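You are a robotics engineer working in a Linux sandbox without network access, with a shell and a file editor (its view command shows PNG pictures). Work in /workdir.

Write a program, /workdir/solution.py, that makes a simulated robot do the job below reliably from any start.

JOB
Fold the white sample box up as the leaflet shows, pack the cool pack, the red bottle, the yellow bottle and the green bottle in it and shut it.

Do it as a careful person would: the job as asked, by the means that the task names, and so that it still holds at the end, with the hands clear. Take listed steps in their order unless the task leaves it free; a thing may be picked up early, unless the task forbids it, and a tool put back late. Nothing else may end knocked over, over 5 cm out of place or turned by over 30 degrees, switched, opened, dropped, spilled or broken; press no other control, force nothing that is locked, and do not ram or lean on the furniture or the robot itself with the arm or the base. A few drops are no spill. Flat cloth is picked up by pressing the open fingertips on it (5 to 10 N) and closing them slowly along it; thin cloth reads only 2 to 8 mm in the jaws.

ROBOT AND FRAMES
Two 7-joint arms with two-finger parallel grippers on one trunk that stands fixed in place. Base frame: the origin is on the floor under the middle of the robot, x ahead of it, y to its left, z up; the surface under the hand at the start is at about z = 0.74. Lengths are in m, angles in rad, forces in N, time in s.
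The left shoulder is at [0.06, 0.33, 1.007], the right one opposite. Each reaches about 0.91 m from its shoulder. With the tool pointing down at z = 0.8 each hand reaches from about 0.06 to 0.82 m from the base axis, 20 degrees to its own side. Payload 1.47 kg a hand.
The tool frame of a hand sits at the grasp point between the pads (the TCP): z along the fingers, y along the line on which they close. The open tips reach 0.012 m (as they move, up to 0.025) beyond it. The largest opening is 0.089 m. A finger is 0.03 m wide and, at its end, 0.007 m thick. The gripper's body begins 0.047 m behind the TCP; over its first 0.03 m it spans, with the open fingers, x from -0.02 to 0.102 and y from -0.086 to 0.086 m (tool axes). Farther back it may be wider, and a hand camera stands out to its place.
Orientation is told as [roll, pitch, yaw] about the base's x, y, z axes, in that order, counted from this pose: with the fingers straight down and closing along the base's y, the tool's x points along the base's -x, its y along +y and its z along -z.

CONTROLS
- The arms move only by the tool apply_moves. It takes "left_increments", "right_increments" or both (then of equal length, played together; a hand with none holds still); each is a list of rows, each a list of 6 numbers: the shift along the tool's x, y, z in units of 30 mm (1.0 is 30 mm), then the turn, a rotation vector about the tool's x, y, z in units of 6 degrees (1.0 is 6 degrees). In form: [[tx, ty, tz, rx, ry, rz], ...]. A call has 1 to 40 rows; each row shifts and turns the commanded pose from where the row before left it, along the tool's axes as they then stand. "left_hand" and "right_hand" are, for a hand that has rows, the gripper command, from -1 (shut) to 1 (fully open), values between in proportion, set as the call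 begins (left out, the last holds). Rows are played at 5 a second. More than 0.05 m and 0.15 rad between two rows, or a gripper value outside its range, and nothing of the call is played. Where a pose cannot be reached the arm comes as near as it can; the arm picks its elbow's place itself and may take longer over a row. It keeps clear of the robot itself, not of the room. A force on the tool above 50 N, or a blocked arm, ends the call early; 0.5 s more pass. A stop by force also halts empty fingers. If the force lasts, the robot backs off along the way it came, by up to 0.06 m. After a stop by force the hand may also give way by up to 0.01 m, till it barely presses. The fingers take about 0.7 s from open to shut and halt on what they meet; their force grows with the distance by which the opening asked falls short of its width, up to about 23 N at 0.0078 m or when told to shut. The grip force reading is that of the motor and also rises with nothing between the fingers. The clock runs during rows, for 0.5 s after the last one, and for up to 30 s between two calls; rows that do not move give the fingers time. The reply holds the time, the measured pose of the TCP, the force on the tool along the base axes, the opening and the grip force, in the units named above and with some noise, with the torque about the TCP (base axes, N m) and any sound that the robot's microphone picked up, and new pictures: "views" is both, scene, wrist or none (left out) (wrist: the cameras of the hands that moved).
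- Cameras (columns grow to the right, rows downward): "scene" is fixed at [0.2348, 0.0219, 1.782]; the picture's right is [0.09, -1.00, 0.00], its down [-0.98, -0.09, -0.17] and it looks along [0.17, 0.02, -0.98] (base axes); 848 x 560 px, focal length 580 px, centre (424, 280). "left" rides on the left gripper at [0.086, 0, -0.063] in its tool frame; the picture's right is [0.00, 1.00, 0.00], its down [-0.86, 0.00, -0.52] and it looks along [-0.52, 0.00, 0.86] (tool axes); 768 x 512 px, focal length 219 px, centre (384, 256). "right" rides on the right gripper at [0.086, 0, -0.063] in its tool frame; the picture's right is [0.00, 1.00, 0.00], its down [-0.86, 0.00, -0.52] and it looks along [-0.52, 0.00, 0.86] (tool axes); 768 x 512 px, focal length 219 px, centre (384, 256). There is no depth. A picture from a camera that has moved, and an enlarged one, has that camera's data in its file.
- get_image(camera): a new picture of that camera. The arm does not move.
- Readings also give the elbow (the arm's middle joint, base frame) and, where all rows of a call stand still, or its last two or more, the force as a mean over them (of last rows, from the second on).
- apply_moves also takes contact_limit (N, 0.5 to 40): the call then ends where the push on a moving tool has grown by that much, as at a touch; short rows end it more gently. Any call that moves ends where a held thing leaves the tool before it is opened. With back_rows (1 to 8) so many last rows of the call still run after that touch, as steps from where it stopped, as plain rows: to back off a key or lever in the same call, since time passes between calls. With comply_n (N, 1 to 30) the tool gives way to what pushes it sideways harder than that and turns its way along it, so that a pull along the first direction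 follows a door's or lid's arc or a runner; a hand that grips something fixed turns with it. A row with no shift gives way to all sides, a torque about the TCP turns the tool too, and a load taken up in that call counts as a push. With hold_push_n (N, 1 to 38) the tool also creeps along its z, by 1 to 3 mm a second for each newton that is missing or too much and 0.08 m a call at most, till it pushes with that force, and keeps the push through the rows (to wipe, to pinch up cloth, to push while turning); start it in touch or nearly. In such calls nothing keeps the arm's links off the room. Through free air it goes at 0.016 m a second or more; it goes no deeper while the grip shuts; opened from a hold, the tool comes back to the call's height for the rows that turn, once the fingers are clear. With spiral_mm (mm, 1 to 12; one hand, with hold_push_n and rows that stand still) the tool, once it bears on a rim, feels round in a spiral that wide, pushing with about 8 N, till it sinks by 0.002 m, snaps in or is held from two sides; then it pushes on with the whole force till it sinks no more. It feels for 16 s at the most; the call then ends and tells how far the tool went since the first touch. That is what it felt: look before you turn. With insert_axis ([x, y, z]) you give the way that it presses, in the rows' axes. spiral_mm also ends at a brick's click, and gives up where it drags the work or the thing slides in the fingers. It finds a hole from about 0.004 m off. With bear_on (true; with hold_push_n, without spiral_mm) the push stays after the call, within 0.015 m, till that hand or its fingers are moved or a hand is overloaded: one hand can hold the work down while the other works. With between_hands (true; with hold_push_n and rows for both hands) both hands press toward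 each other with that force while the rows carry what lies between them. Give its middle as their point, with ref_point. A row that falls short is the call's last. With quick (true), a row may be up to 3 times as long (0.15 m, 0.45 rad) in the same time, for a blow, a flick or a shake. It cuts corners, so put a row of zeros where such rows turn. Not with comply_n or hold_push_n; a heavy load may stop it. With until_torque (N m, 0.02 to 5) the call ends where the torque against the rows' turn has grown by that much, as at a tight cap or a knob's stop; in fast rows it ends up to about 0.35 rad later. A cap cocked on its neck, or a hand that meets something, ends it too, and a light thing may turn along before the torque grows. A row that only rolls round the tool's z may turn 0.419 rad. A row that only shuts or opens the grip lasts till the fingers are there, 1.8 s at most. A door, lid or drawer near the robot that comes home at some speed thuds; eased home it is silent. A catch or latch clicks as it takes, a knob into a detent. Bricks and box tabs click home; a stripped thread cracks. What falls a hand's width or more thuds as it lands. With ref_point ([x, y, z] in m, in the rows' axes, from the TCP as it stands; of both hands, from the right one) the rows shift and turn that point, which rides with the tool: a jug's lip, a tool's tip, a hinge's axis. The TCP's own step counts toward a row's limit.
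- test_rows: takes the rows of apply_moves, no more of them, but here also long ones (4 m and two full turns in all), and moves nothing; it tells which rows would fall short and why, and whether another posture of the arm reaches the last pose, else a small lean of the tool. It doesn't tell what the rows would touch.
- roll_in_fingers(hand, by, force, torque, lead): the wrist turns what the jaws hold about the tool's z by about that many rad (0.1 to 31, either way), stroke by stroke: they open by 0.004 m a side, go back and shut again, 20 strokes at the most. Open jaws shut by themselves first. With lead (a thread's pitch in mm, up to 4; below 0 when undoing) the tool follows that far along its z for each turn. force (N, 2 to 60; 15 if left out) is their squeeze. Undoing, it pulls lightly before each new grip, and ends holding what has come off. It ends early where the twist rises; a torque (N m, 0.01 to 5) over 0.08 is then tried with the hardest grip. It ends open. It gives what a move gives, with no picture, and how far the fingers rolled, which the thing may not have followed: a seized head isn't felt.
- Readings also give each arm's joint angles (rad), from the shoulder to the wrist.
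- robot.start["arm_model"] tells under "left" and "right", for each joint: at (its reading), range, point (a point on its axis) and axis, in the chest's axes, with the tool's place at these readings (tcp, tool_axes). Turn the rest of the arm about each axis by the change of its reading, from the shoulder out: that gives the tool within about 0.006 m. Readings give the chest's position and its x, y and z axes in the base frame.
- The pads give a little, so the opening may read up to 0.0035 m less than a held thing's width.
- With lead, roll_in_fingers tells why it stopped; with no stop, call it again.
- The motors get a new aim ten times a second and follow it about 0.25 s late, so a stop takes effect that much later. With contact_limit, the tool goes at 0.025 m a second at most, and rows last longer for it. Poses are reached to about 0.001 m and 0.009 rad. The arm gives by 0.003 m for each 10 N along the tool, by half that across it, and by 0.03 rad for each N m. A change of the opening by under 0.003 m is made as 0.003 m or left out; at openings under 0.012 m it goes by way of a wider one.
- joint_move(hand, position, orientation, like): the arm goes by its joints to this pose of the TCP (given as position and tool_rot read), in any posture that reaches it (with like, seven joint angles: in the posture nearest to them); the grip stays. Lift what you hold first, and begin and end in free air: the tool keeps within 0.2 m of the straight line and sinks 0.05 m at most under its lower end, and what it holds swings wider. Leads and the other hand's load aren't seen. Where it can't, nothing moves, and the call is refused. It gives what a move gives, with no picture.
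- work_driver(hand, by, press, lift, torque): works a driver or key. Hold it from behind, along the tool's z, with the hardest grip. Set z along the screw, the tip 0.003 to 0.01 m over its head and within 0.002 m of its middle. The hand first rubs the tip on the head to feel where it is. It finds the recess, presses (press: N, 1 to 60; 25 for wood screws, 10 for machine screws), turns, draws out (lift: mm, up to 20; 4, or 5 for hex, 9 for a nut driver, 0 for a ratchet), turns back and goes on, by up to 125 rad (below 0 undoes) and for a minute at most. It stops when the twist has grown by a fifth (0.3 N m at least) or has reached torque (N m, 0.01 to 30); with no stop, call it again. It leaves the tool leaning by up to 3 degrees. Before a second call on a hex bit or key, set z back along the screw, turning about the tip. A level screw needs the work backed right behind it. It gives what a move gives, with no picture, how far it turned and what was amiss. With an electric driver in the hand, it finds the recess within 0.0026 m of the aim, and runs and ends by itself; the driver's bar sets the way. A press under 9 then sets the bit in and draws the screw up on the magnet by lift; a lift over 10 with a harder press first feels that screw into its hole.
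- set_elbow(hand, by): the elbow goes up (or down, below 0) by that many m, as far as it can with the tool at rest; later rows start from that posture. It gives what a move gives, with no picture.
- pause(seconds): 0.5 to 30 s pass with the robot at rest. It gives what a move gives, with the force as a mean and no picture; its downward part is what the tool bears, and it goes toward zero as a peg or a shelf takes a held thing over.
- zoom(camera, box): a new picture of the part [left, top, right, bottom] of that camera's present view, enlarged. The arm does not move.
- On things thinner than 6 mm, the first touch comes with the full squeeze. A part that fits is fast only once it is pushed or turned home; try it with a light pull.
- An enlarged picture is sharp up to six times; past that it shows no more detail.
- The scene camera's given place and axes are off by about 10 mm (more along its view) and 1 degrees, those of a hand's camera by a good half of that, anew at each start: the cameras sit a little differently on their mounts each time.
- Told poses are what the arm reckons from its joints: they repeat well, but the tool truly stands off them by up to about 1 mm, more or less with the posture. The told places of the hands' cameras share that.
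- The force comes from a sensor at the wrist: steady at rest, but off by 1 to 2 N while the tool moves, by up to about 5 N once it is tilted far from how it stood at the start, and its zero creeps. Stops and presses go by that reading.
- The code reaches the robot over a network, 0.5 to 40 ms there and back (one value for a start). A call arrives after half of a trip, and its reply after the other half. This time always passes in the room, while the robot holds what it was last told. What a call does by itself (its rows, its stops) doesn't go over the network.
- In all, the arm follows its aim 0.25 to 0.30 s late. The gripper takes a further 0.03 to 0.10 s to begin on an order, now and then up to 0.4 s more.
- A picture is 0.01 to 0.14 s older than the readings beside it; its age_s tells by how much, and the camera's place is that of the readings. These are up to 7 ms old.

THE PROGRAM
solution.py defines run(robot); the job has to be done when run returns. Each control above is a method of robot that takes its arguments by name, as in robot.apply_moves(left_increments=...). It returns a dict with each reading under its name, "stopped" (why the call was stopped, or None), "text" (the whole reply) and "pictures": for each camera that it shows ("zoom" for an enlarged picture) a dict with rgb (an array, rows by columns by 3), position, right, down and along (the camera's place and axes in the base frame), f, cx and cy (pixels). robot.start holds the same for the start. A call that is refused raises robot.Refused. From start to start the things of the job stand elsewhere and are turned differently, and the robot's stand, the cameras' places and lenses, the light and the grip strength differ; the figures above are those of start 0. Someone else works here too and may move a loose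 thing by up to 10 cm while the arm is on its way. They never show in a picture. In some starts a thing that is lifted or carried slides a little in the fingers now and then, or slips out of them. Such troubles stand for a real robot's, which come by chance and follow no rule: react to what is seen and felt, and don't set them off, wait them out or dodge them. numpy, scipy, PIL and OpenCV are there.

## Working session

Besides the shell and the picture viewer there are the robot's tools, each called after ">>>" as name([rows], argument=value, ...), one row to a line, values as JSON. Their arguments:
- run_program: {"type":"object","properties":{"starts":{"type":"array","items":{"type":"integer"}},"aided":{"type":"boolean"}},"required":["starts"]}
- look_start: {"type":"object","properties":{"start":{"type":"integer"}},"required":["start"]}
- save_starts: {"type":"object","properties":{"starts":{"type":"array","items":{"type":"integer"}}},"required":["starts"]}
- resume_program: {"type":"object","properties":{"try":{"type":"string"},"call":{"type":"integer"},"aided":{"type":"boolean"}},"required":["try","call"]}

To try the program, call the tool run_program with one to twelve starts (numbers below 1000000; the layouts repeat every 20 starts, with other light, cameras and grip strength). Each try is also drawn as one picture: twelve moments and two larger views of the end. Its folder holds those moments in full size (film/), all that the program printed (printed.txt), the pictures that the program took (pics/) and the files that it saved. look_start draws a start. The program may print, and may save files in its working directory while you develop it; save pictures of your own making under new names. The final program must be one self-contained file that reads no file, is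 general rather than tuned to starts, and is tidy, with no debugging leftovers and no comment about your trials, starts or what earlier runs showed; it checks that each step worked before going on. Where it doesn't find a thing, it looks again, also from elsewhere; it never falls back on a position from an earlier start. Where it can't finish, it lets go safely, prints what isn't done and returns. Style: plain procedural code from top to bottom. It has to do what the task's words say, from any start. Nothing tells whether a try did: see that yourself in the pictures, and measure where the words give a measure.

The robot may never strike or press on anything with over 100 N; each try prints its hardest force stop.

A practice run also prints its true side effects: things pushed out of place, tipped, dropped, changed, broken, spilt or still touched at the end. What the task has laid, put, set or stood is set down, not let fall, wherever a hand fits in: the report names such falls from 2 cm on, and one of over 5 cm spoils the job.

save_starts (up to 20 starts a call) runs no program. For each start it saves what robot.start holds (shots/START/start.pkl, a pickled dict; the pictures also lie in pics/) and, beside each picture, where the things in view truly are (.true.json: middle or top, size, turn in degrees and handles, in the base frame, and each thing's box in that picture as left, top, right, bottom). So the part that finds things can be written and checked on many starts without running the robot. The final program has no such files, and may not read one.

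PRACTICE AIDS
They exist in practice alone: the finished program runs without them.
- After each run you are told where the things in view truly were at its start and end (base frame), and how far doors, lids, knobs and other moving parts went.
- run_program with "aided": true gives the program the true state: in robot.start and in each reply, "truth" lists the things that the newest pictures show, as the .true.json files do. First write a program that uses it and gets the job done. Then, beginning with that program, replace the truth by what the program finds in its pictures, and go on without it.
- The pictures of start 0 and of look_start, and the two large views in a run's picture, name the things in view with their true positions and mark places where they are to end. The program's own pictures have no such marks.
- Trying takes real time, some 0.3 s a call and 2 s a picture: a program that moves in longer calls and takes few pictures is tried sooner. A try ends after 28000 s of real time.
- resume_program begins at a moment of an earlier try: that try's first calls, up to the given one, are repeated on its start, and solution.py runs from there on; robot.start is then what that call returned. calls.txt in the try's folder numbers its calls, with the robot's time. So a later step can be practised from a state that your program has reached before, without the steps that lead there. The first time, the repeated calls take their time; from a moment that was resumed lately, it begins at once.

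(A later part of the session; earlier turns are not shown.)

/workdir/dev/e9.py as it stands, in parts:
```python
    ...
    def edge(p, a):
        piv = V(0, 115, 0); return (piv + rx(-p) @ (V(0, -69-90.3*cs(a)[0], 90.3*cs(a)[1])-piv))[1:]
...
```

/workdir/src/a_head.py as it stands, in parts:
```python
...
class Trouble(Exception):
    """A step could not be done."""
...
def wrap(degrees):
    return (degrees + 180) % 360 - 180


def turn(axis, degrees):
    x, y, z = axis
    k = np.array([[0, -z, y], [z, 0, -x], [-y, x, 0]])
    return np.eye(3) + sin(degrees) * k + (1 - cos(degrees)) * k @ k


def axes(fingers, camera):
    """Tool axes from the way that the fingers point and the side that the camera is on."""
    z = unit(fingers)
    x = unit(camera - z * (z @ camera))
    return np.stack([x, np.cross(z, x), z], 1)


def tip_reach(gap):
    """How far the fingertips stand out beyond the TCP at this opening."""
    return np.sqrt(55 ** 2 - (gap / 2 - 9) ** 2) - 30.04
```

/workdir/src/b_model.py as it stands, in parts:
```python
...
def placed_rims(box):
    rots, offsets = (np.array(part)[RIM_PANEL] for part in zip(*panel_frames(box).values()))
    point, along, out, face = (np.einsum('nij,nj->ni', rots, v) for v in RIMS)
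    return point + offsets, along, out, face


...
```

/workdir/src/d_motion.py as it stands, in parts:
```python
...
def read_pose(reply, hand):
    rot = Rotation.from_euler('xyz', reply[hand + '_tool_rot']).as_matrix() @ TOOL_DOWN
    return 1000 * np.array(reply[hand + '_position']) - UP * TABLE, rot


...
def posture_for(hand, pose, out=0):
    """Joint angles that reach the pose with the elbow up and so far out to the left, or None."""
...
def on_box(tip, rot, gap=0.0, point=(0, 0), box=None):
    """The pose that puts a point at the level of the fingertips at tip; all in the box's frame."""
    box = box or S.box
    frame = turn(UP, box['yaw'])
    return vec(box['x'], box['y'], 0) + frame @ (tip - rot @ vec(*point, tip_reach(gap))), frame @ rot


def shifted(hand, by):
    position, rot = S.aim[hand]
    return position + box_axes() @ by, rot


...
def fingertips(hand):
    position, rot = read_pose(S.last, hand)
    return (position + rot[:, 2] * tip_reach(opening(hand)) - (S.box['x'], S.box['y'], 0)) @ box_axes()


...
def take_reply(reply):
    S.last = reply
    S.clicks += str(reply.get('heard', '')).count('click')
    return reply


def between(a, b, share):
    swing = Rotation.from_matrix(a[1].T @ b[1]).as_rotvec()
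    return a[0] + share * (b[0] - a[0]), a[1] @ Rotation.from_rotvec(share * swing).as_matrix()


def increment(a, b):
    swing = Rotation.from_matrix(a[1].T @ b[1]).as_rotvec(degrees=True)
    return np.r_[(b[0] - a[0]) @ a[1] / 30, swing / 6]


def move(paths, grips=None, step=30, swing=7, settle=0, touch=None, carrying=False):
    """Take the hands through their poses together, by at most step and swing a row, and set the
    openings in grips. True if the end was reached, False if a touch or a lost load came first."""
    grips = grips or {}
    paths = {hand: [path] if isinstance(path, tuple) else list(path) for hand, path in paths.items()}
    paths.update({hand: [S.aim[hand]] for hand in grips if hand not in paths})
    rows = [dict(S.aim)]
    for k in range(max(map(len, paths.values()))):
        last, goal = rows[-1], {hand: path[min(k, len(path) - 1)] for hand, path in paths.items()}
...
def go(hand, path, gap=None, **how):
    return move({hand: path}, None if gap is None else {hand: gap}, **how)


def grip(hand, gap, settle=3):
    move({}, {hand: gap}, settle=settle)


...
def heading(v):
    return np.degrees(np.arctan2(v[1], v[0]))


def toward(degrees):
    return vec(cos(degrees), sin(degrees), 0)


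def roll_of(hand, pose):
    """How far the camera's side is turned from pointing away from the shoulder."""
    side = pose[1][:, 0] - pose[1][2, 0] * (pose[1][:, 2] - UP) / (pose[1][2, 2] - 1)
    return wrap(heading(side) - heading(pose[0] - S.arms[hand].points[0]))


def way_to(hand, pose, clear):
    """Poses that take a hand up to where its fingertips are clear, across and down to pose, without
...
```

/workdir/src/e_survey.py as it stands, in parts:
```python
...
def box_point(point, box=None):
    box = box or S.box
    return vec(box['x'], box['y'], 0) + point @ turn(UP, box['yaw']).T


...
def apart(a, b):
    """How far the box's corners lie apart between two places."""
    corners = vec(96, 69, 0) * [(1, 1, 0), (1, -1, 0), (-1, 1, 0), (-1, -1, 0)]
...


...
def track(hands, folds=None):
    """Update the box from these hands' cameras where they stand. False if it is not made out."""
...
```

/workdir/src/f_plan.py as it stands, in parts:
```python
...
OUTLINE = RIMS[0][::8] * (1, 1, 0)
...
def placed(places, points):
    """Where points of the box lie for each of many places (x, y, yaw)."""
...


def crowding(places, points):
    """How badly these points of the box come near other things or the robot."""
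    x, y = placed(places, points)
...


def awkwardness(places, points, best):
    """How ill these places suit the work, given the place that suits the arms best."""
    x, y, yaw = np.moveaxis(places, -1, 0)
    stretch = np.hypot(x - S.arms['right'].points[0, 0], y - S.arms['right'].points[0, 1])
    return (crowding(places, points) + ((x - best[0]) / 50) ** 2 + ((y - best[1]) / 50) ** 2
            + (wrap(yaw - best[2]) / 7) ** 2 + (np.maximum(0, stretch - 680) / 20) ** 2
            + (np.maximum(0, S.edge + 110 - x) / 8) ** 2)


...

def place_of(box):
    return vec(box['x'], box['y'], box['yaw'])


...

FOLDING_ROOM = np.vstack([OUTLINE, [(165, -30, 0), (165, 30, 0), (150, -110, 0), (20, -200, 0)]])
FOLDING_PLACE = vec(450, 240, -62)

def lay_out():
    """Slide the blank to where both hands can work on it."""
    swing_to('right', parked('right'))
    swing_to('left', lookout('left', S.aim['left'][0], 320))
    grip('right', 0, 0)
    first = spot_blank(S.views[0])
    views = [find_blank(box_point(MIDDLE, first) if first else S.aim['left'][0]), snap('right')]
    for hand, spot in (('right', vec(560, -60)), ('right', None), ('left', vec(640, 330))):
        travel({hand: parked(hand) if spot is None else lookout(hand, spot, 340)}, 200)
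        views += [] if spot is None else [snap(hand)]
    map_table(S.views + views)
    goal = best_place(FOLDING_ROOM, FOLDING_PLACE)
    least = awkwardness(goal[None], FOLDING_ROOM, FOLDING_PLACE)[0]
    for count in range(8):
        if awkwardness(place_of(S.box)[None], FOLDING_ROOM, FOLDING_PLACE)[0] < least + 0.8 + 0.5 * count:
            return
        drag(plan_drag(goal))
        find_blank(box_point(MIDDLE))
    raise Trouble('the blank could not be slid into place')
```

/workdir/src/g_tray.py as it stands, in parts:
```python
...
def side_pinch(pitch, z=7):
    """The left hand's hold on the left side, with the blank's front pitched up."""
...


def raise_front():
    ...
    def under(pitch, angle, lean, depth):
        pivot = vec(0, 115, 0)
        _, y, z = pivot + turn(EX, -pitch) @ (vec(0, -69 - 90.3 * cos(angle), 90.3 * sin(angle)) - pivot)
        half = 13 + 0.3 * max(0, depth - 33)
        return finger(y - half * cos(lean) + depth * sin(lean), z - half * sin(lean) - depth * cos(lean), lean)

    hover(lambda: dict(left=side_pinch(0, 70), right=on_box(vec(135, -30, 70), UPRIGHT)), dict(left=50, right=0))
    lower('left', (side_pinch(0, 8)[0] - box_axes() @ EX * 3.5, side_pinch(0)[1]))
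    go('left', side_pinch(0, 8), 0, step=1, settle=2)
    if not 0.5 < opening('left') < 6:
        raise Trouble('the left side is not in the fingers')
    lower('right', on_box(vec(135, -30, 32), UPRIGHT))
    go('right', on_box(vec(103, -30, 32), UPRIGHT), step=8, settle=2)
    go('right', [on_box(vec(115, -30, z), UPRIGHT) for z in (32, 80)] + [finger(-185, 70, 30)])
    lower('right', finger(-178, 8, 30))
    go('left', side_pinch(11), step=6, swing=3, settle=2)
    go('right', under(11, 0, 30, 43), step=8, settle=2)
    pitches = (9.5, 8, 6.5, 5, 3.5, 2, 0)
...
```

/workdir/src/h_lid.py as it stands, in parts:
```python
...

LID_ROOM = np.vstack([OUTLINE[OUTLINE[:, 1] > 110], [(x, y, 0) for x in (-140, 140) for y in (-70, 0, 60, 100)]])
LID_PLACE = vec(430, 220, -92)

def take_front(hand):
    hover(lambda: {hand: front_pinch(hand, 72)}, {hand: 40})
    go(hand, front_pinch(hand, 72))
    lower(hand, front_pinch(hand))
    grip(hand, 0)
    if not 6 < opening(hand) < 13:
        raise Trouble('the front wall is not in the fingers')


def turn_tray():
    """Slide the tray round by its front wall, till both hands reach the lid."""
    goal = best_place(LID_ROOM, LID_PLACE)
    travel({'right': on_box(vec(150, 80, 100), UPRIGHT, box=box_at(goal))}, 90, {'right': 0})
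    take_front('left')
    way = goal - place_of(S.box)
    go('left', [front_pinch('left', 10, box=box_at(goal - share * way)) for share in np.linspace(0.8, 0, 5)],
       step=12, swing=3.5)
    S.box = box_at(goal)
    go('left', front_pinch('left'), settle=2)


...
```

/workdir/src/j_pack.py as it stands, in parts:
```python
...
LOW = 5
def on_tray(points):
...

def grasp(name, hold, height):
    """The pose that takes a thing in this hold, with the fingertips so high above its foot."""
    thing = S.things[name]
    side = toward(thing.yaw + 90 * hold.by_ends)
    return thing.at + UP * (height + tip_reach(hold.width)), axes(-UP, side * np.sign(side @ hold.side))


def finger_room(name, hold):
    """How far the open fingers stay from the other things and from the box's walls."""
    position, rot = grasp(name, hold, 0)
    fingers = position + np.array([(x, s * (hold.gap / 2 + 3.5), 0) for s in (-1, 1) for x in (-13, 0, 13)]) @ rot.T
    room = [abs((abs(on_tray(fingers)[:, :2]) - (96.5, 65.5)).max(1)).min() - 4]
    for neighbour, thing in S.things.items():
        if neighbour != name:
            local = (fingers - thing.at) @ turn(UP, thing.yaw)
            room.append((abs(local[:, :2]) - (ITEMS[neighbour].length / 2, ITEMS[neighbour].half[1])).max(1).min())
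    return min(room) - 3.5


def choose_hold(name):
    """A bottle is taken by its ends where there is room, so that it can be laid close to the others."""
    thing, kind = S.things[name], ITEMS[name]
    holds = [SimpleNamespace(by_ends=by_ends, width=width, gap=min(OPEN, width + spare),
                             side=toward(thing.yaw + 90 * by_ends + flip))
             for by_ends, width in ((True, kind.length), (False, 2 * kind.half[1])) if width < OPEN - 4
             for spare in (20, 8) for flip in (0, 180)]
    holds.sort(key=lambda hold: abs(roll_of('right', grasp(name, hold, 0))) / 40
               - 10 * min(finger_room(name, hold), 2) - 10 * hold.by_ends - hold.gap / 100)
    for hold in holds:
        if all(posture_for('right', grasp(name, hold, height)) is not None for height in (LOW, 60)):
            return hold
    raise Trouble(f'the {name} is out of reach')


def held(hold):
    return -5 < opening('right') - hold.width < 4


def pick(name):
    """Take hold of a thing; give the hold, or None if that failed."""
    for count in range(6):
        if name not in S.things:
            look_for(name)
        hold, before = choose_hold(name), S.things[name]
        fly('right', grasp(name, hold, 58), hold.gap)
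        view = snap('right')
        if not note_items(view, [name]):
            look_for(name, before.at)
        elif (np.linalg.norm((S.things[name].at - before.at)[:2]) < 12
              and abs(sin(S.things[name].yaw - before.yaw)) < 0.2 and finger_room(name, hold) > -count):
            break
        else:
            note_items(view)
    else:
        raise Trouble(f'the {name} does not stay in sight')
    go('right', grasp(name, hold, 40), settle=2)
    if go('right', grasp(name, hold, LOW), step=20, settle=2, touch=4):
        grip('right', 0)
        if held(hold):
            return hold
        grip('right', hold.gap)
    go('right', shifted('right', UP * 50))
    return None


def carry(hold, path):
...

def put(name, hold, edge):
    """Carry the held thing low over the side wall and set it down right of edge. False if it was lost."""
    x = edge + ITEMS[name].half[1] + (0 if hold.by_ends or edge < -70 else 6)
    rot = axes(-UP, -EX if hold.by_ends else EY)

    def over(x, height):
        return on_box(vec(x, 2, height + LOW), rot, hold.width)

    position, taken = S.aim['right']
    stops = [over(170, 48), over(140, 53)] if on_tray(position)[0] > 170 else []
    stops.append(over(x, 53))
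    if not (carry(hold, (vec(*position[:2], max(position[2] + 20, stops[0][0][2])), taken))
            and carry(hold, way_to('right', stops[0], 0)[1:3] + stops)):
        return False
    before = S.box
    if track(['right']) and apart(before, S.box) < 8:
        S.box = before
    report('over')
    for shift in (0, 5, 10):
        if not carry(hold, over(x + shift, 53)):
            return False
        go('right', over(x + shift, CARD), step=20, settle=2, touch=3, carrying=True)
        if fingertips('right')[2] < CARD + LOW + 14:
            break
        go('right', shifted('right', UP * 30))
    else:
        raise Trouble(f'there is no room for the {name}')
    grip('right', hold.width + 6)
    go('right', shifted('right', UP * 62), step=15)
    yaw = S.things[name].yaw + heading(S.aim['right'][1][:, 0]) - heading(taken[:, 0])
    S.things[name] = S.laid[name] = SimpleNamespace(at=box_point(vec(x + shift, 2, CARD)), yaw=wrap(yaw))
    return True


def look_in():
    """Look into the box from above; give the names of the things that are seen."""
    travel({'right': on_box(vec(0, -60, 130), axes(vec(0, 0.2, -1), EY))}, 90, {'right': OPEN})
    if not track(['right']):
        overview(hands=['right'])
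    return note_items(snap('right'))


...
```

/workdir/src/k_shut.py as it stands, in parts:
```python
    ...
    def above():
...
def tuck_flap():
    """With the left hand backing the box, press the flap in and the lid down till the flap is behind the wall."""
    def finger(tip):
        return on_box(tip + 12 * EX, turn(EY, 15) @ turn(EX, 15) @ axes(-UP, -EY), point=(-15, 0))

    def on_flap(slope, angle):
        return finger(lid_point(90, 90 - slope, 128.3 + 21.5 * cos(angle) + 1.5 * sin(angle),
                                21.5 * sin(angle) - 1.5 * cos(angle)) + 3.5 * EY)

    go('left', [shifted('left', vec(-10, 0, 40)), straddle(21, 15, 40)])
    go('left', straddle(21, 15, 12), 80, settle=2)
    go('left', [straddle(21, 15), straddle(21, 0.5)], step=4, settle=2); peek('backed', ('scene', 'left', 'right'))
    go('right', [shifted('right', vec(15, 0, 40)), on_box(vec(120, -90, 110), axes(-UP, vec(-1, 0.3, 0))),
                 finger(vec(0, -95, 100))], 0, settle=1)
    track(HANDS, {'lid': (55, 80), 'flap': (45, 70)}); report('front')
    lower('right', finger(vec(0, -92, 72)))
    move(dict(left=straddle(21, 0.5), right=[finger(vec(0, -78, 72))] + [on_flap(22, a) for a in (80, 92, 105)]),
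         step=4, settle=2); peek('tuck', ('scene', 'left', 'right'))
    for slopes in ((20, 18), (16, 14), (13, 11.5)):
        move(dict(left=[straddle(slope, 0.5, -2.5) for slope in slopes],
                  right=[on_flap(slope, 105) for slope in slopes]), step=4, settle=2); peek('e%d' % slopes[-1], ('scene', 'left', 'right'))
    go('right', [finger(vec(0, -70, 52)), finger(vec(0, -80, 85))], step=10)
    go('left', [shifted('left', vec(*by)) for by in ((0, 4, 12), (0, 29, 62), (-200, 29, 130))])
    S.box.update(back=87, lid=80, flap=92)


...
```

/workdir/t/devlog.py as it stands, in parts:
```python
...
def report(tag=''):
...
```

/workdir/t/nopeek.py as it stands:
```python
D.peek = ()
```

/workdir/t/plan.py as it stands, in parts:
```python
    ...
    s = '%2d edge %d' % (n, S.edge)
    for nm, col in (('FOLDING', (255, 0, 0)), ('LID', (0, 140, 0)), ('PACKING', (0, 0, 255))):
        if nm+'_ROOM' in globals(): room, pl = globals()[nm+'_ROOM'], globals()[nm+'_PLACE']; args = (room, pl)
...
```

>>> run_program(starts=[0], aided=true)

```text
start 0: the program ran to its end; ended at 13 s after 6 calls; force stops 0; side effects: none; picture: runs/066_start0/film.png
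truly, at the start (base frame, m): white sample box middle [0.364, 0.216, 0.741], turned -48.0 degrees; cool pack middle [0.483, -0.037, 0.758], turned 62.0 degrees; white sample box inside top [0.365, 0.217, 0.743], turned -48.0 degrees; red bottle middle [0.482, -0.166, 0.763], turned 62.0 degrees; yellow bottle middle [0.429, -0.137, 0.763], turned 62.0 degrees; green bottle middle [0.376, -0.109, 0.763], turned 62.0 degrees; white sample board middle [0.454, -0.09, 0.744], turned 62.0 degrees; white sample box back wall middle [0.431, 0.277, 0.741], turned to -0.0 degrees (shut 90.0, open 0.0); white sample box right front ear middle [0.375, 0.066, 0.741], turned to -0.0 degrees (shut 90.0, open 0.0); white sample box left side middle [0.285, 0.303, 0.741], turned to 0.0 degrees (shut 90.0, open 0.0); white sample box right side middle [0.444, 0.128, 0.741], turned to 0.0 degrees (shut 90.0, open 0.0); white sample box left back ear middle [0.352, 0.363, 0.741], turned to 0.0 degrees (shut 90.0, open 0.0); white sample box right back ear middle [0.51, 0.189, 0.741], turned to 0.0 degrees (shut 90.0, open 0.0); white sample box front wall middle [0.297, 0.155, 0.741], turned to -0.0 degrees (shut 90.0, open 0.0); white sample box lid middle [0.495, 0.334, 0.741], turned to 0.0 degrees (shut 90.0, open 0.0); white sample box wall top middle [0.278, 0.138, 0.741], turned to -0.0 degrees (shut 90.0, open 0.0)
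truly, at the end (base frame, m): white sample box middle [0.364, 0.216, 0.741], turned -48.0 degrees; cool pack middle [0.483, -0.037, 0.758], turned 62.0 degrees; white sample box inside top [0.365, 0.217, 0.743], turned -48.0 degrees; red bottle middle [0.482, -0.166, 0.763], turned 62.0 degrees; yellow bottle middle [0.429, -0.137, 0.763], turned 62.0 degrees; green bottle middle [0.376, -0.109, 0.763], turned 62.0 degrees; box leaflet middle [0.819, -0.058, 0.873], turned -94.0 degrees; white sample board middle [0.454, -0.09, 0.744], turned 62.0 degrees; white sample box back wall middle [0.431, 0.277, 0.741], turned to -0.0 degrees (shut 90.0, open 0.0); white sample box right side middle [0.444, 0.128, 0.741], turned to 0.0 degrees (shut 90.0, open 0.0); white sample box front wall middle [0.297, 0.155, 0.741], turned to -0.0 degrees (shut 90.0, open 0.0); white sample box right back ear middle [0.51, 0.189, 0.741], turned to 0.0 degrees (shut 90.0, open 0.0); white sample box wall top middle [0.278, 0.138, 0.741], turned to -0.0 degrees (shut 90.0, open 0.0); white sample box left side middle [0.285, 0.303, 0.741], turned to 0.0 degrees (shut 90.0, open 0.0); white sample box right front ear middle [0.375, 0.066, 0.741], turned to -0.0 degrees (shut 90.0, open 0.0); white sample box left back ear middle [0.352, 0.363, 0.741], turned to 0.0 degrees (shut 90.0, open 0.0)
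truly, parts that move: white sample box back wall turns from 90 (shut) to 0 (open) degrees: -0 at the start, -0 to -0 on the way, -0 at the end; white sample box right front ear turns from 90 (shut) to 0 (open) degrees: -0 at the start, -0 to -0 on the way, -0 at the end; white sample box left side turns from 90 (shut) to 0 (open) degrees: 0 at the start, 0 to 0 on the way, 0 at the end; white sample box right side turns from 90 (shut) to 0 (open) degrees: 0 at the start, 0 to 0 on the way, 0 at the end; white sample box left back ear turns from 90 (shut) to 0 (open) degrees: 0 at the start, 0 to 0 on the way, 0 at the end; white sample box right back ear turns from 90 (shut) to 0 (open) degrees: 0 at the start, 0 to 0 on the way, 0 at the end; white sample box front wall turns from 90 (shut) to 0 (open) degrees: -0 at the start, -0 to -0 on the way, -0 at the end; white sample box lid turns from 90 (shut) to 0 (open) degrees: 0 at the start, 0 to 0 on the way, 0 at the end
start [0.3933, 0.2437, 1.0838] [0.4311, -0.1689, 1.0049] None []
a [0.3934, 0.2732, 1.0841] [0.7174, -0.1681, 1.0053] None ['right hand out of reach, approached as far as the arm can: row 10 (row 10: the arm is stretched; short by 0.013 m and 0.0 rad)']
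b [0.3935, 0.2732, 1.0841] [0.7172, -0.1681, 1.0045] None []
c [0.3934, 0.264, 1.084] [0.627, -0.1688, 1.0041] None []
d [0.3938, 0.2347, 1.0835] [0.7108, -0.169, 1.0039] None []
e [0.3931, 0.2226, 1.0836] [0.7183, -0.1694, 1.0037] None ['right hand out of reach, approached as far as the arm can: row 4 (row 4: the arm is stretched; short by 0.005 m and 0.0 rad)']
f [0.3931, 0.2139, 1.0839] [0.6278, -0.1697, 1.0033] None []
```

```bash
cd /workdir && python3 - <<'E'
import re
def sub(f, a, b, n=1):
    s = open('src/'+f).read(); assert s.count(a) >= 1, (f, a); open('src/'+f, 'w').write(s.replace(a, b) if n == 0 else s.replace(a, b, n))
def block(f, a, b, new):
    s = open('src/'+f).read(); i = s.index(a); j = s.index(b, i) if b else len(s); open('src/'+f, 'w').write(s[:i]+new+s[j:])

block('d_motion.py', 'def move(', 'def go(', '''def distance(a, b):
    """By how many millimetres and degrees two poses differ."""
    return np.linalg.norm(increment(a, b).reshape(2, 3), axis=1) * (30, 6)


def rows_through(goals, step, swing):
    """Poses for both hands that lead through the goals by at most step and swing at a time."""
    rows = [dict(S.aim)]
    for goal in goals:
        last = rows[-1]
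        count = max(1, int(np.ceil(max((distance(last[hand], goal[hand]) / (step, swing)).max()
                                       for hand in goal) - 1e-6)))
        rows += [{**last, **{hand: between(last[hand], goal[hand], (n + 1) / count) for hand in goal}}
                 for n in range(count)]
    return rows


def move(paths, grips=None, step=30, swing=7, settle=0, touch=None, carrying=False):
    """Take the hands through their poses together and set the openings in grips. True if the end
    was reached, False if a touch or a lost load came first."""
    grips = grips or {}
    paths = {hand: [path] if isinstance(path, tuple) else list(path) for hand, path in paths.items()}
    paths.update({hand: [S.aim[hand]] for hand in grips if hand not in paths})
    goals = [{hand: path[min(k, len(path) - 1)] for hand, path in paths.items()}
             for k in range(max(map(len, paths.values())) + settle)]
    moving, end = list(paths), goals[-1]
    for _ in range(16):
        rows = rows_through(goals, step, swing)
        order = {hand + '_increments': [increment(a[hand], b[hand]).tolist() for a, b in zip(rows, rows[1:41])]
                 for hand in moving}
        order.update({hand + '_hand': float(np.clip(2 * gap / OPEN - 1, -1, 1)) for hand, gap in grips.items()})
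        if touch:
            order['contact_limit'] = touch
        reply = take_reply(S.robot.apply_moves(**order))
        short = re.findall(r'(left|right) hand out of reach\\D*(\\d+)', reply['text'])
        if reply['stopped']:
            S.aim, moving = {hand: read_pose(reply, hand) for hand in HANDS}, HANDS
            let_go = 'left the tool' in reply['stopped']
            if not let_go and not touch:
                raise Trouble('an arm was stopped: ' + reply['stopped'])
            if carrying or not let_go:
                return False
            row = re.search(r'row (\\d+)', reply['stopped'])
            goals = rows[min(int(row[1]) if row else 40, len(rows) - 1):]
            continue
        done = int(short[0][1]) if short else min(40, len(rows) - 1)
        S.aim, goals = {**rows[done], **{hand: read_pose(reply, hand) for hand, _ in short}}, rows[done + 1:]
        if not goals:
            break
    if goals or any((distance(S.aim[hand], end[hand]) > (8, 5)).any() for hand in end):
        raise Trouble('an arm fell short of where it had to be')
    return True


''')

block('f_plan.py', 'def awkwardness(', 'def place_of(', '''def reaches(hand, places, points):
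    """How far these points of the box lie from a shoulder, seen from above."""
    x, y = placed(places, np.array(points))
    return np.hypot(x - S.arms[hand].points[0, 0], y - S.arms[hand].points[0, 1])


def awkwardness(places, site):
    """How ill these places suit the work. A site tells the place that suits the arms best, the room
    that the work takes, the left hand's nearest points and the right hand's farthest."""
    x, y, yaw = np.moveaxis(places, -1, 0)
    return (crowding(places, site.room) + ((x - site.best[0]) / 50) ** 2 + ((y - site.best[1]) / 50) ** 2
            + (wrap(yaw - site.best[2]) / 7) ** 2 + (np.maximum(0, S.edge + 110 - x) / 8) ** 2
            + (np.maximum(0, 225 - reaches('left', places, site.near).min(-1)) / 8) ** 2
            + (np.maximum(0, reaches('right', places, site.far).max(-1) - 690) / 8) ** 2)


def best_place(site):
    places = site.best + np.mgrid[-100:101:5, -80:121:5, -16:17:2].reshape(3, -1).T
    return places[np.argmin(awkwardness(places, site))]


''')
block('f_plan.py', 'FOLDING_ROOM = ', 'def lay_out', '''TRAY_SITE = SimpleNamespace(
    best=vec(450, 240, -62), near=[(-146, -100)], far=[(20, -40), (115, 30)],
    room=np.vstack([OUTLINE, [(165, -30, 0), (165, 30, 0), (150, -110, 0), (20, -200, 0)]]))


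''')
sub('f_plan.py', 'best_place(FOLDING_ROOM, FOLDING_PLACE)', 'best_place(TRAY_SITE)')
sub('f_plan.py', 'FOLDING_ROOM, FOLDING_PLACE', 'TRAY_SITE', 0)
block('h_lid.py', 'LID_ROOM = ', 'def take_front', '''LID_SITE = SimpleNamespace(
    best=vec(430, 220, -92), near=[(-50, -65), (-140, -60)], far=[(-12, 2), (-54, -70), (62, 90)],
    room=np.vstack([OUTLINE[OUTLINE[:, 1] > 110], [(x, y, 0) for x in (-135, 135) for y in (-70, 0, 60, 100)]]))


''')
sub('h_lid.py', 'best_place(LID_ROOM, LID_PLACE)', 'best_place(LID_SITE)')

sub('g_tray.py', """    go('left', side_pinch(0, 8), 0, step=1, settle=2)
""", """    go('left', shifted('left', EX * 4.5), settle=2)
    for gap in (24, 13, 0):
        go('left', side_pinch(0, 8) if gap == 0 else S.aim['left'], gap, settle=2)
""")

# packing
sub('j_pack.py', "LOW = 5\n", "")
block('j_pack.py', 'def grasp(', 'def finger_room', '''def holding(hold, side):
    return axes(side * sin(hold.lean) - UP * cos(hold.lean), side)


def grasp(name, hold, height=0):
    """The pose that takes a thing in this hold, or one so high above that."""
    thing = S.things[name]
    side = toward(thing.yaw + 90 * hold.by_ends)
    rot = holding(hold, side * np.sign(side @ hold.side))
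    return thing.at + UP * (height + hold.low) - rot[:, 2] * tip_reach(hold.width), rot


''')
block('j_pack.py', 'def finger_room', 'def held', '''def finger_room(name, hold):
    """How far the open fingers stay from the other things, and the whole hand from the box."""
    position, rot = grasp(name, hold)
    fingers = position + np.array([(x, s * (hold.gap / 2 + 3.5), 15) for s in (-1, 1) for x in (-13, 0, 13)]) @ rot.T
    room = [abs((abs(on_tray(fingers)[:, :2]) - (96.5, 65.5)).max(1)).min() - 4]
    for neighbour, thing in S.things.items():
        if neighbour != name:
            local = (fingers - thing.at) @ turn(UP, thing.yaw)
            room.append((abs(local[:, :2]) - (ITEMS[neighbour].length / 2, ITEMS[neighbour].half[1])).max(1).min())
    rims = placed_rims(S.box)[0]
    room += [np.linalg.norm(rims - position - UP * height - rot @ middle, axis=1).min() - radius for height in (0, 50)
             for middle, radius in ((CAMERA, 20), (vec(0, -55, -35), 12), (vec(0, 55, -35), 12))]
    return min(room) - 3.5


def choose_hold(name):
    """A bottle is taken by its ends where there is room, so that it can be laid close to the others.
    In a hold across, the hand leans, so that it reaches the far end of the box."""
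    thing, kind = S.things[name], ITEMS[name]
    holds = [SimpleNamespace(by_ends=by_ends, width=width, gap=min(OPEN, width + spare), lean=lean, low=low,
                             side=toward(thing.yaw + 90 * by_ends + flip))
             for by_ends, width, lean, low in ((True, kind.length, 0, 4.5), (False, 2 * kind.half[1], 17, 6.5))
             for spare in (20, 8) for flip in (0, 180) if width < OPEN - 4]
    holds.sort(key=lambda hold: abs(roll_of('right', grasp(name, hold))) / 40
               - 10 * min(finger_room(name, hold), 2) - 10 * hold.by_ends - hold.gap / 100)
    for hold in holds:
        if all(posture_for('right', grasp(name, hold, height)) is not None for height in (0, 55)):
            return hold
    raise Trouble(f'the {name} is out of reach')


''')
sub('j_pack.py', "grasp(name, hold, 58)", "grasp(name, hold, 53)")
sub('j_pack.py', "grasp(name, hold, 40)", "grasp(name, hold, 35)")
sub('j_pack.py', "grasp(name, hold, LOW)", "grasp(name, hold)")
block('j_pack.py', 'def put(', 'def look_in', '''def put(name, hold, edge):
    """Carry the held thing low, lift it over the side wall with room for it to slide in the fingers,
    and set it down right of edge. False if it was lost."""
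    half = ITEMS[name].half[1]
    x = edge + half + (0 if hold.by_ends or edge < -70 else 6)
    rot = holding(hold, -EX if hold.by_ends else EY)

    def over(x, height):
        return on_box(vec(x, 2, height + hold.low), rot, hold.width)

    position, taken = S.aim['right']
    stops = [over(135 + half, 48)] if on_tray(position)[0] > 135 + half else []
    stops += [over(110 + half, 66), over(max(x, 70 - half), 66)] if on_tray(position)[0] > 96 else [over(x, 66)]
    stops.append(over(x, 50))
    if not (carry(hold, (vec(*position[:2], max(position[2] + 20, stops[0][0][2])), taken))
            and carry(hold, way_to('right', stops[0], 0)[1:3] + stops)):
        return False
    before = S.box
    if track(['right']) and apart(before, S.box) < 8:
        S.box = before
    report('over')
    for x in (x, x + 6):
        if not (carry(hold, shifted('right', UP * 12)) and carry(hold, over(x, 50))):
            return False
        go('right', over(x, CARD), step=20, settle=2, touch=3, carrying=True)
        if fingertips('right')[2] < CARD + hold.low + 17:
            break
    grip('right', hold.width + 6)
    go('right', shifted('right', UP * 62), step=15)
    yaw = S.things[name].yaw + heading(S.aim['right'][1][:, 0]) - heading(taken[:, 0])
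    S.things[name] = S.laid[name] = SimpleNamespace(at=box_point(vec(x, 2, CARD)), yaw=wrap(yaw))
    return True


''')
sub('j_pack.py', "if not (carry(hold, shifted('right', UP * 12)) and carry(hold, over(x, 50))):", "if not carry(hold, way_to('right', over(x, 50), 45)):")
sub('k_shut.py', "on_box(vec(120, -90, 110), axes(-UP, vec(-1, 0.3, 0)))", "on_box(vec(165, -70, 110), axes(-UP, vec(-1, 0.3, 0))),\n                 on_box(vec(130, -95, 110), axes(-UP, vec(-0.3, -1, 0)))")
sub('k_shut.py', "shifted('right', vec(15, 0, 40))", "shifted('right', vec(30, 0, 40))")
E
sed -i "s/for nm, col in (('FOLDING', (255, 0, 0)), ('LID', (0, 140, 0)), ('PACKING', (0, 0, 255)))/for nm, col in (('TRAY_SITE', (255, 0, 0)), ('LID_SITE', (0, 140, 0)))/" t/plan.py; python3 t/plan.py; EXTRA=t/nopeek.py ./go.sh -
```

```text
 0 edge 205 | [450 260 -62] cost 0.2 crowd 0.0 | [420 220 -92] cost 0.0 crowd 0.0
 1 edge 255 | [450 240 -62] cost 0.0 crowd 0.0 | [430 220 -92] cost 0.0 crowd 0.0
 2 edge 305 | [450 240 -62] cost 0.0 crowd 0.0 | [420 245 -88] cost 0.6 crowd 0.0
 3 edge 355 | [465 240 -62] cost 0.1 crowd 0.0 | [465 215 -92] cost 0.5 crowd 0.0
 4 edge 215 | [450 240 -62] cost 0.0 crowd 0.0 | [410 240 -92] cost 0.3 crowd 0.0
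 5 edge 300 | [450 245 -62] cost 0.0 crowd 0.0 | [430 220 -92] cost 0.0 crowd 0.0
 6 edge 305 | [450 240 -62] cost 0.0 crowd 0.0 | [430 220 -92] cost 0.0 crowd 0.0
 7 edge 195 | [445 255 -60] cost 0.2 crowd 0.0 | [360 220 -92] cost 2.2 crowd 0.2
 8 edge 245 | [450 240 -62] cost 0.0 crowd 0.0 | [410 235 -92] cost 0.3 crowd 0.0
 9 edge 210 | [455 250 -62] cost 0.1 crowd 0.0 | [385 220 -92] cost 1.0 crowd 0.2
10 edge 260 | [450 240 -62] cost 0.0 crowd 0.0 | [425 220 -92] cost 0.0 crowd 0.0
11 edge 255 | [440 285 -64] cost 2.1 crowd 0.6 | [400 250 -92] cost 0.8 crowd 0.0
12 edge 355 | [465 255 -64] cost 0.3 crowd 0.0 | [460 225 -90] cost 1.2 crowd 0.0
13 edge 205 | [450 240 -62] cost 0.0 crowd 0.0 | [430 220 -92] cost 0.0 crowd 0.0
14 edge 190 | [450 240 -62] cost 0.0 crowd 0.0 | [430 220 -92] cost 0.0 crowd 0.0
15 edge 295 | [450 240 -62] cost 0.0 crowd 0.0 | [430 220 -92] cost 0.0 crowd 0.0
16 edge 300 | [450 240 -62] cost 0.0 crowd 0.0 | [430 220 -92] cost 0.0 crowd 0.0
17 edge 285 | [450 240 -62] cost 0.0 crowd 0.0 | [430 220 -92] cost 0.0 crowd 0.0
18 edge 210 | [425 295 -66] cost 1.9 crowd 0.0 | [395 255 -90] cost 1.2 crowd 0.1
19 edge 350 | [460 240 -62] cost 0.0 crowd 0.0 | [460 215 -92] cost 0.4 crowd 0.0
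1796 solution.py
```

>>> run_program(starts=[2,9,11,12,16,17,18,19,0,3,4,7], aided=true)

```text
start 2: the program ran to its end; ended at 711 s after 367 calls; force stops 0; side effects: none; picture: runs/067_start2/film.png
truly, at the start (base frame, m): white sample box middle [0.484, 0.243, 0.741], turned -48.0 degrees; cool pack middle [0.544, 0.017, 0.758], turned 109.0 degrees; white sample box inside top [0.485, 0.244, 0.743], turned -48.0 degrees; red bottle middle [0.638, -0.07, 0.763], turned 109.0 degrees; yellow bottle middle [0.581, -0.09, 0.763], turned 109.0 degrees; green bottle middle [0.524, -0.11, 0.763], turned 109.0 degrees; white sample box front wall middle [0.417, 0.182, 0.741], turned to -0.0 degrees (shut 90.0, open 0.0); white sample box wall top middle [0.398, 0.165, 0.741], turned to -0.0 degrees (shut 90.0, open 0.0); white sample box inner wall middle [0.38, 0.149, 0.741], turned to 0.0 degrees (shut 90.0, open 0.0); white sample box left front ear middle [0.336, 0.268, 0.741], turned to -0.0 degrees (shut 90.0, open 0.0); white sample box left side middle [0.404, 0.33, 0.741], turned to 0.0 degrees (shut 90.0, open 0.0); white sample box right front ear middle [0.495, 0.093, 0.741], turned to -0.0 degrees (shut 90.0, open 0.0); white sample board middle [0.563, -0.04, 0.744], turned 109.0 degrees; white sample box back wall middle [0.551, 0.304, 0.741], turned to -0.0 degrees (shut 90.0, open 0.0); white sample box right side middle [0.563, 0.156, 0.741], turned to 0.0 degrees (shut 90.0, open 0.0); white sample box left back ear middle [0.471, 0.391, 0.741], turned to 0.0 degrees (shut 90.0, open 0.0)
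truly, at the end (base frame, m): white sample box inside top [0.411, 0.251, 0.743], turned -89.0 degrees; white sample box right lid wing middle [0.416, 0.158, 0.769], turned to 87.2 degrees (shut 90.0, open 0.0); white sample box left lid wing middle [0.412, 0.344, 0.769], turned to 87.2 degrees (shut 90.0, open 0.0); white sample box right side middle [0.411, 0.154, 0.763], turned to 88.9 degrees (shut 90.0, open 0.0); white sample box left side middle [0.408, 0.348, 0.763], turned to 88.9 degrees (shut 90.0, open 0.0); white sample box lid middle [0.417, 0.251, 0.785], turned to 92.2 degrees (shut 90.0, open 0.0); white sample box wall top middle [0.344, 0.25, 0.785], turned to 86.0 degrees (shut 90.0, open 0.0); white sample box back wall middle [0.48, 0.252, 0.763], turned to 87.0 degrees (shut 90.0, open 0.0); white sample box lid flap middle [0.352, 0.25, 0.769], turned to 87.1 degrees (shut 90.0, open 0.0); white sample box inner wall middle [0.347, 0.25, 0.764], turned to 93.0 degrees (shut 90.0, open 0.0); white sample box front wall middle [0.34, 0.249, 0.763], turned to 89.3 degrees (shut 90.0, open 0.0); white sample board middle [0.563, -0.04, 0.744], turned 109.0 degrees
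truly, parts that move: white sample box front wall turns from 90 (shut) to 0 (open) degrees: -0 at the start, -0 to 91.7 on the way, 89.3 at the end; white sample box wall top turns from 90 (shut) to 0 (open) degrees: -0 at the start, -0 to 97.7 on the way, 86 at the end; white sample box inner wall turns from 90 (shut) to 0 (open) degrees: 0 at the start, 0 to 109 on the way, 93 at the end; white sample box left front ear turns from 90 (shut) to 0 (open) degrees: -0 at the start, -21.3 to 169.2 on the way, 89.5 at the end; white sample box left side turns from 90 (shut) to 0 (open) degrees: 0 at the start, 0 to 144.5 on the way, 88.9 at the end; white sample box right front ear turns from 90 (shut) to 0 (open) degrees: -0 at the start, -10.3 to 168.5 on the way, 89.5 at the end; white sample box back wall turns from 90 (shut) to 0 (open) degrees: -0 at the start, -0.8 to 90.6 on the way, 87 at the end; white sample box right side turns from 90 (shut) to 0 (open) degrees: 0 at the start, 0 to 139.8 on the way, 88.9 at the end

start 9: the program ran to its end; ended at 707 s after 375 calls; force stops 0; side effects: none; picture: runs/067_start9/film.png
truly, at the start (base frame, m): white sample box middle [0.365, 0.367, 0.741], turned -39.0 degrees; cool pack middle [0.432, -0.023, 0.758], turned 73.0 degrees; white sample box inside top [0.367, 0.369, 0.743], turned -39.0 degrees; red bottle middle [0.457, -0.149, 0.763], turned 73.0 degrees; yellow bottle middle [0.4, -0.132, 0.763], turned 73.0 degrees; green bottle middle [0.342, -0.115, 0.763], turned 73.0 degrees; white sample board middle [0.415, -0.081, 0.744], turned 73.0 degrees; white sample box right back ear middle [0.514, 0.363, 0.741], turned to 0.0 degrees (shut 90.0, open 0.0); white sample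 box back wall middle [0.423, 0.438, 0.741], turned to -0.0 degrees (shut 90.0, open 0.0); white sample box right lid wing middle [0.562, 0.438, 0.741], turned to 0.0 degrees (shut 90.0, open 0.0); white sample box lid middle [0.476, 0.504, 0.741], turned to 0.0 degrees (shut 90.0, open 0.0); white sample box right side middle [0.457, 0.293, 0.741], turned to 0.0 degrees (shut 90.0, open 0.0); white sample box lid flap middle [0.527, 0.567, 0.741], turned to 0.0 degrees (shut 90.0, open 0.0); box leaflet middle [0.785, -0.03, 0.873], turned -89.0 degrees; white sample box left lid wing middle [0.394, 0.574, 0.741], turned to 0.0 degrees (shut 90.0, open 0.0); white sample box left back ear middle [0.331, 0.511, 0.741], turned to 0.0 degrees (shut 90.0, open 0.0)
truly, at the end (base frame, m): white sample box inside top [0.375, 0.222, 0.743], turned -93.0 degrees; white sample box right lid wing middle [0.372, 0.129, 0.769], turned to 87.4 degrees (shut 90.0, open 0.0); white sample box left lid wing middle [0.382, 0.314, 0.769], turned to 87.2 degrees (shut 90.0, open 0.0); white sample box right side middle [0.368, 0.125, 0.763], turned to 89.6 degrees (shut 90.0, open 0.0); white sample box left side middle [0.378, 0.319, 0.763], turned to 89.0 degrees (shut 90.0, open 0.0); white sample box lid middle [0.38, 0.222, 0.785], turned to 92.4 degrees (shut 90.0, open 0.0); white sample box left front ear middle [0.311, 0.295, 0.763], turned to 89.5 degrees (shut 90.0, open 0.0); white sample box wall top middle [0.307, 0.226, 0.785], turned to 87.2 degrees (shut 90.0, open 0.0); white sample box back wall middle [0.443, 0.218, 0.763], turned to 87.0 degrees (shut 90.0, open 0.0); white sample box lid flap middle [0.315, 0.225, 0.769], turned to 86.9 degrees (shut 90.0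, open 0.0); white sample box inner wall middle [0.311, 0.225, 0.764], turned to 91.9 degrees (shut 90.0, open 0.0); white sample box front wall middle [0.304, 0.226, 0.763], turned to 89.3 degrees (shut 90.0, open 0.0); white sample board middle [0.415, -0.081, 0.744], turned 73.0 degrees; box leaflet middle [0.785, -0.03, 0.873], turned -89.0 degrees
truly, parts that move: white sample box right back ear turns from 90 (shut) to 0 (open) degrees: 0 at the start, -10.1 to 172 on the way, 89.3 at the end; white sample box back wall turns from 90 (shut) to 0 (open) degrees: -0 at the start, -0.2 to 90.6 on the way, 87 at the end; white sample box right lid wing turns from 90 (shut) to 0 (open) degrees: 0 at the start, 0 to 104.7 on the way, 87.4 at the end; white sample box lid turns from 90 (shut) to 0 (open) degrees: 0 at the start, 0 to 92.4 on the way, 92.4 at the end; white sample box right side turns from 90 (shut) to 0 (open) degrees: 0 at the start, 0 to 139.7 on the way, 89.6 at the end; white sample box lid flap turns from 90 (shut) to 0 (open) degrees: 0 at the start, 0 to 107.5 on the way, 86.9 at the end; white sample box left lid wing turns from 90 (shut) to 0 (open) degrees: 0 at the start, -0.9 to 104.1 on the way, 87.2 at the end; white sample box left back ear turns from 90 (shut) to 0 (open) degrees: 0 at the start, -19.5 to 172 on the way, 89.3 at the end

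start 11: the program ran to its end; ended at 751 s after 386 calls; force stops 0; side effects: none; picture: runs/067_start11/film.png
truly, at the start (base frame, m): white sample box middle [0.457, 0.276, 0.741], turned 39.0 degrees; cool pack middle [0.375, 0.003, 0.758], turned 177.0 degrees; white sample box inside top [0.456, 0.278, 0.743], turned 39.0 degrees; red bottle middle [0.491, 0.058, 0.763], turned 177.0 degrees; yellow bottle middle [0.488, -0.002, 0.763], turned 177.0 degrees; green bottle middle [0.485, -0.062, 0.763], turned 177.0 degrees; white sample box right back ear middle [0.491, 0.421, 0.741], turned to 0.0 degrees (shut 90.0, open 0.0); white sample box right lid wing middle [0.427, 0.483, 0.741], turned to 0.0 degrees (shut 90.0, open 0.0); white sample box right side middle [0.548, 0.351, 0.741], turned to 0.0 degrees (shut 90.0, open 0.0); white sample box back wall middle [0.4, 0.347, 0.741], turned to -0.0 degrees (shut 90.0, open 0.0); white sample box lid middle [0.345, 0.413, 0.741], turned to -0.0 degrees (shut 90.0, open 0.0); white sample box right front ear middle [0.607, 0.28, 0.741], turned to -0.0 degrees (shut 90.0, open 0.0); white sample box lid flap middle [0.294, 0.475, 0.741], turned to 0.0 degrees (shut 90.0, open 0.0); white sample box front wall middle [0.515, 0.206, 0.741], turned to -0.0 degrees (shut 90.0, open 0.0); white sample board middle [0.435, 0.0, 0.744], turned 177.0 degrees; white sample box left back ear middle [0.309, 0.271, 0.741], turned to 0.0 degrees (shut 90.0, open 0.0)
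truly, at the end (base frame, m): white sample box inside top [0.392, 0.252, 0.743], turned -92.0 degrees; white sample box right lid wing middle [0.391, 0.159, 0.77], turned to 87.3 degrees (shut 90.0, open 0.0); white sample box left lid wing middle [0.397, 0.344, 0.77], turned to 87.2 degrees (shut 90.0, open 0.0); white sample box right side middle [0.387, 0.155, 0.763], turned to 89.2 degrees (shut 90.0, open 0.0); white sample box left side middle [0.393, 0.349, 0.763], turned to 88.9 degrees (shut 90.0, open 0.0); white sample box lid middle [0.398, 0.252, 0.786], turned to 91.7 degrees (shut 90.0, open 0.0); white sample box wall top middle [0.324, 0.254, 0.785], turned to 86.0 degrees (shut 90.0, open 0.0); white sample box back wall middle [0.461, 0.25, 0.763], turned to 87.0 degrees (shut 90.0, open 0.0); white sample box lid flap middle [0.333, 0.254, 0.77], turned to 87.5 degrees (shut 90.0, open 0.0); white sample box inner wall middle [0.328, 0.254, 0.764], turned to 93.0 degrees (shut 90.0, open 0.0); white sample box front wall middle [0.321, 0.254, 0.763], turned to 89.3 degrees (shut 90.0, open 0.0); white sample board middle [0.435, 0.0, 0.744], turned 177.0 degrees
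truly, parts that move: white sample box right back ear turns from 90 (shut) to 0 (open) degrees: 0 at the start, -11.2 to 172 on the way, 89.3 at the end; white sample box right lid wing turns from 90 (shut) to 0 (open) degrees: 0 at the start, 0 to 105 on the way, 87.3 at the end; white sample box right side turns from 90 (shut) to 0 (open) degrees: 0 at the start, 0 to 140.3 on the way, 89.2 at the end; white sample box back wall turns from 90 (shut) to 0 (open) degrees: -0 at the start, -0.8 to 90.6 on the way, 87 at the end; white sample box lid turns from 90 (shut) to 0 (open) degrees: -0 at the start, -0 to 91.7 on the way, 91.7 at the end; white sample box right front ear turns from 90 (shut) to 0 (open) degrees: -0 at the start, -11.2 to 165.5 on the way, 89.5 at the end; white sample box lid flap turns from 90 (shut) to 0 (open) degrees: 0 at the start, 0 to 107.4 on the way, 87.5 at the end; white sample box front wall turns from 90 (shut) to 0 (open) degrees: -0 at the start, -0 to 91.6 on the way, 89.3 at the end

start 12: the program ran to its end; ended at 741 s after 390 calls; force stops 0; side effects: none; picture: runs/067_start12/film.png
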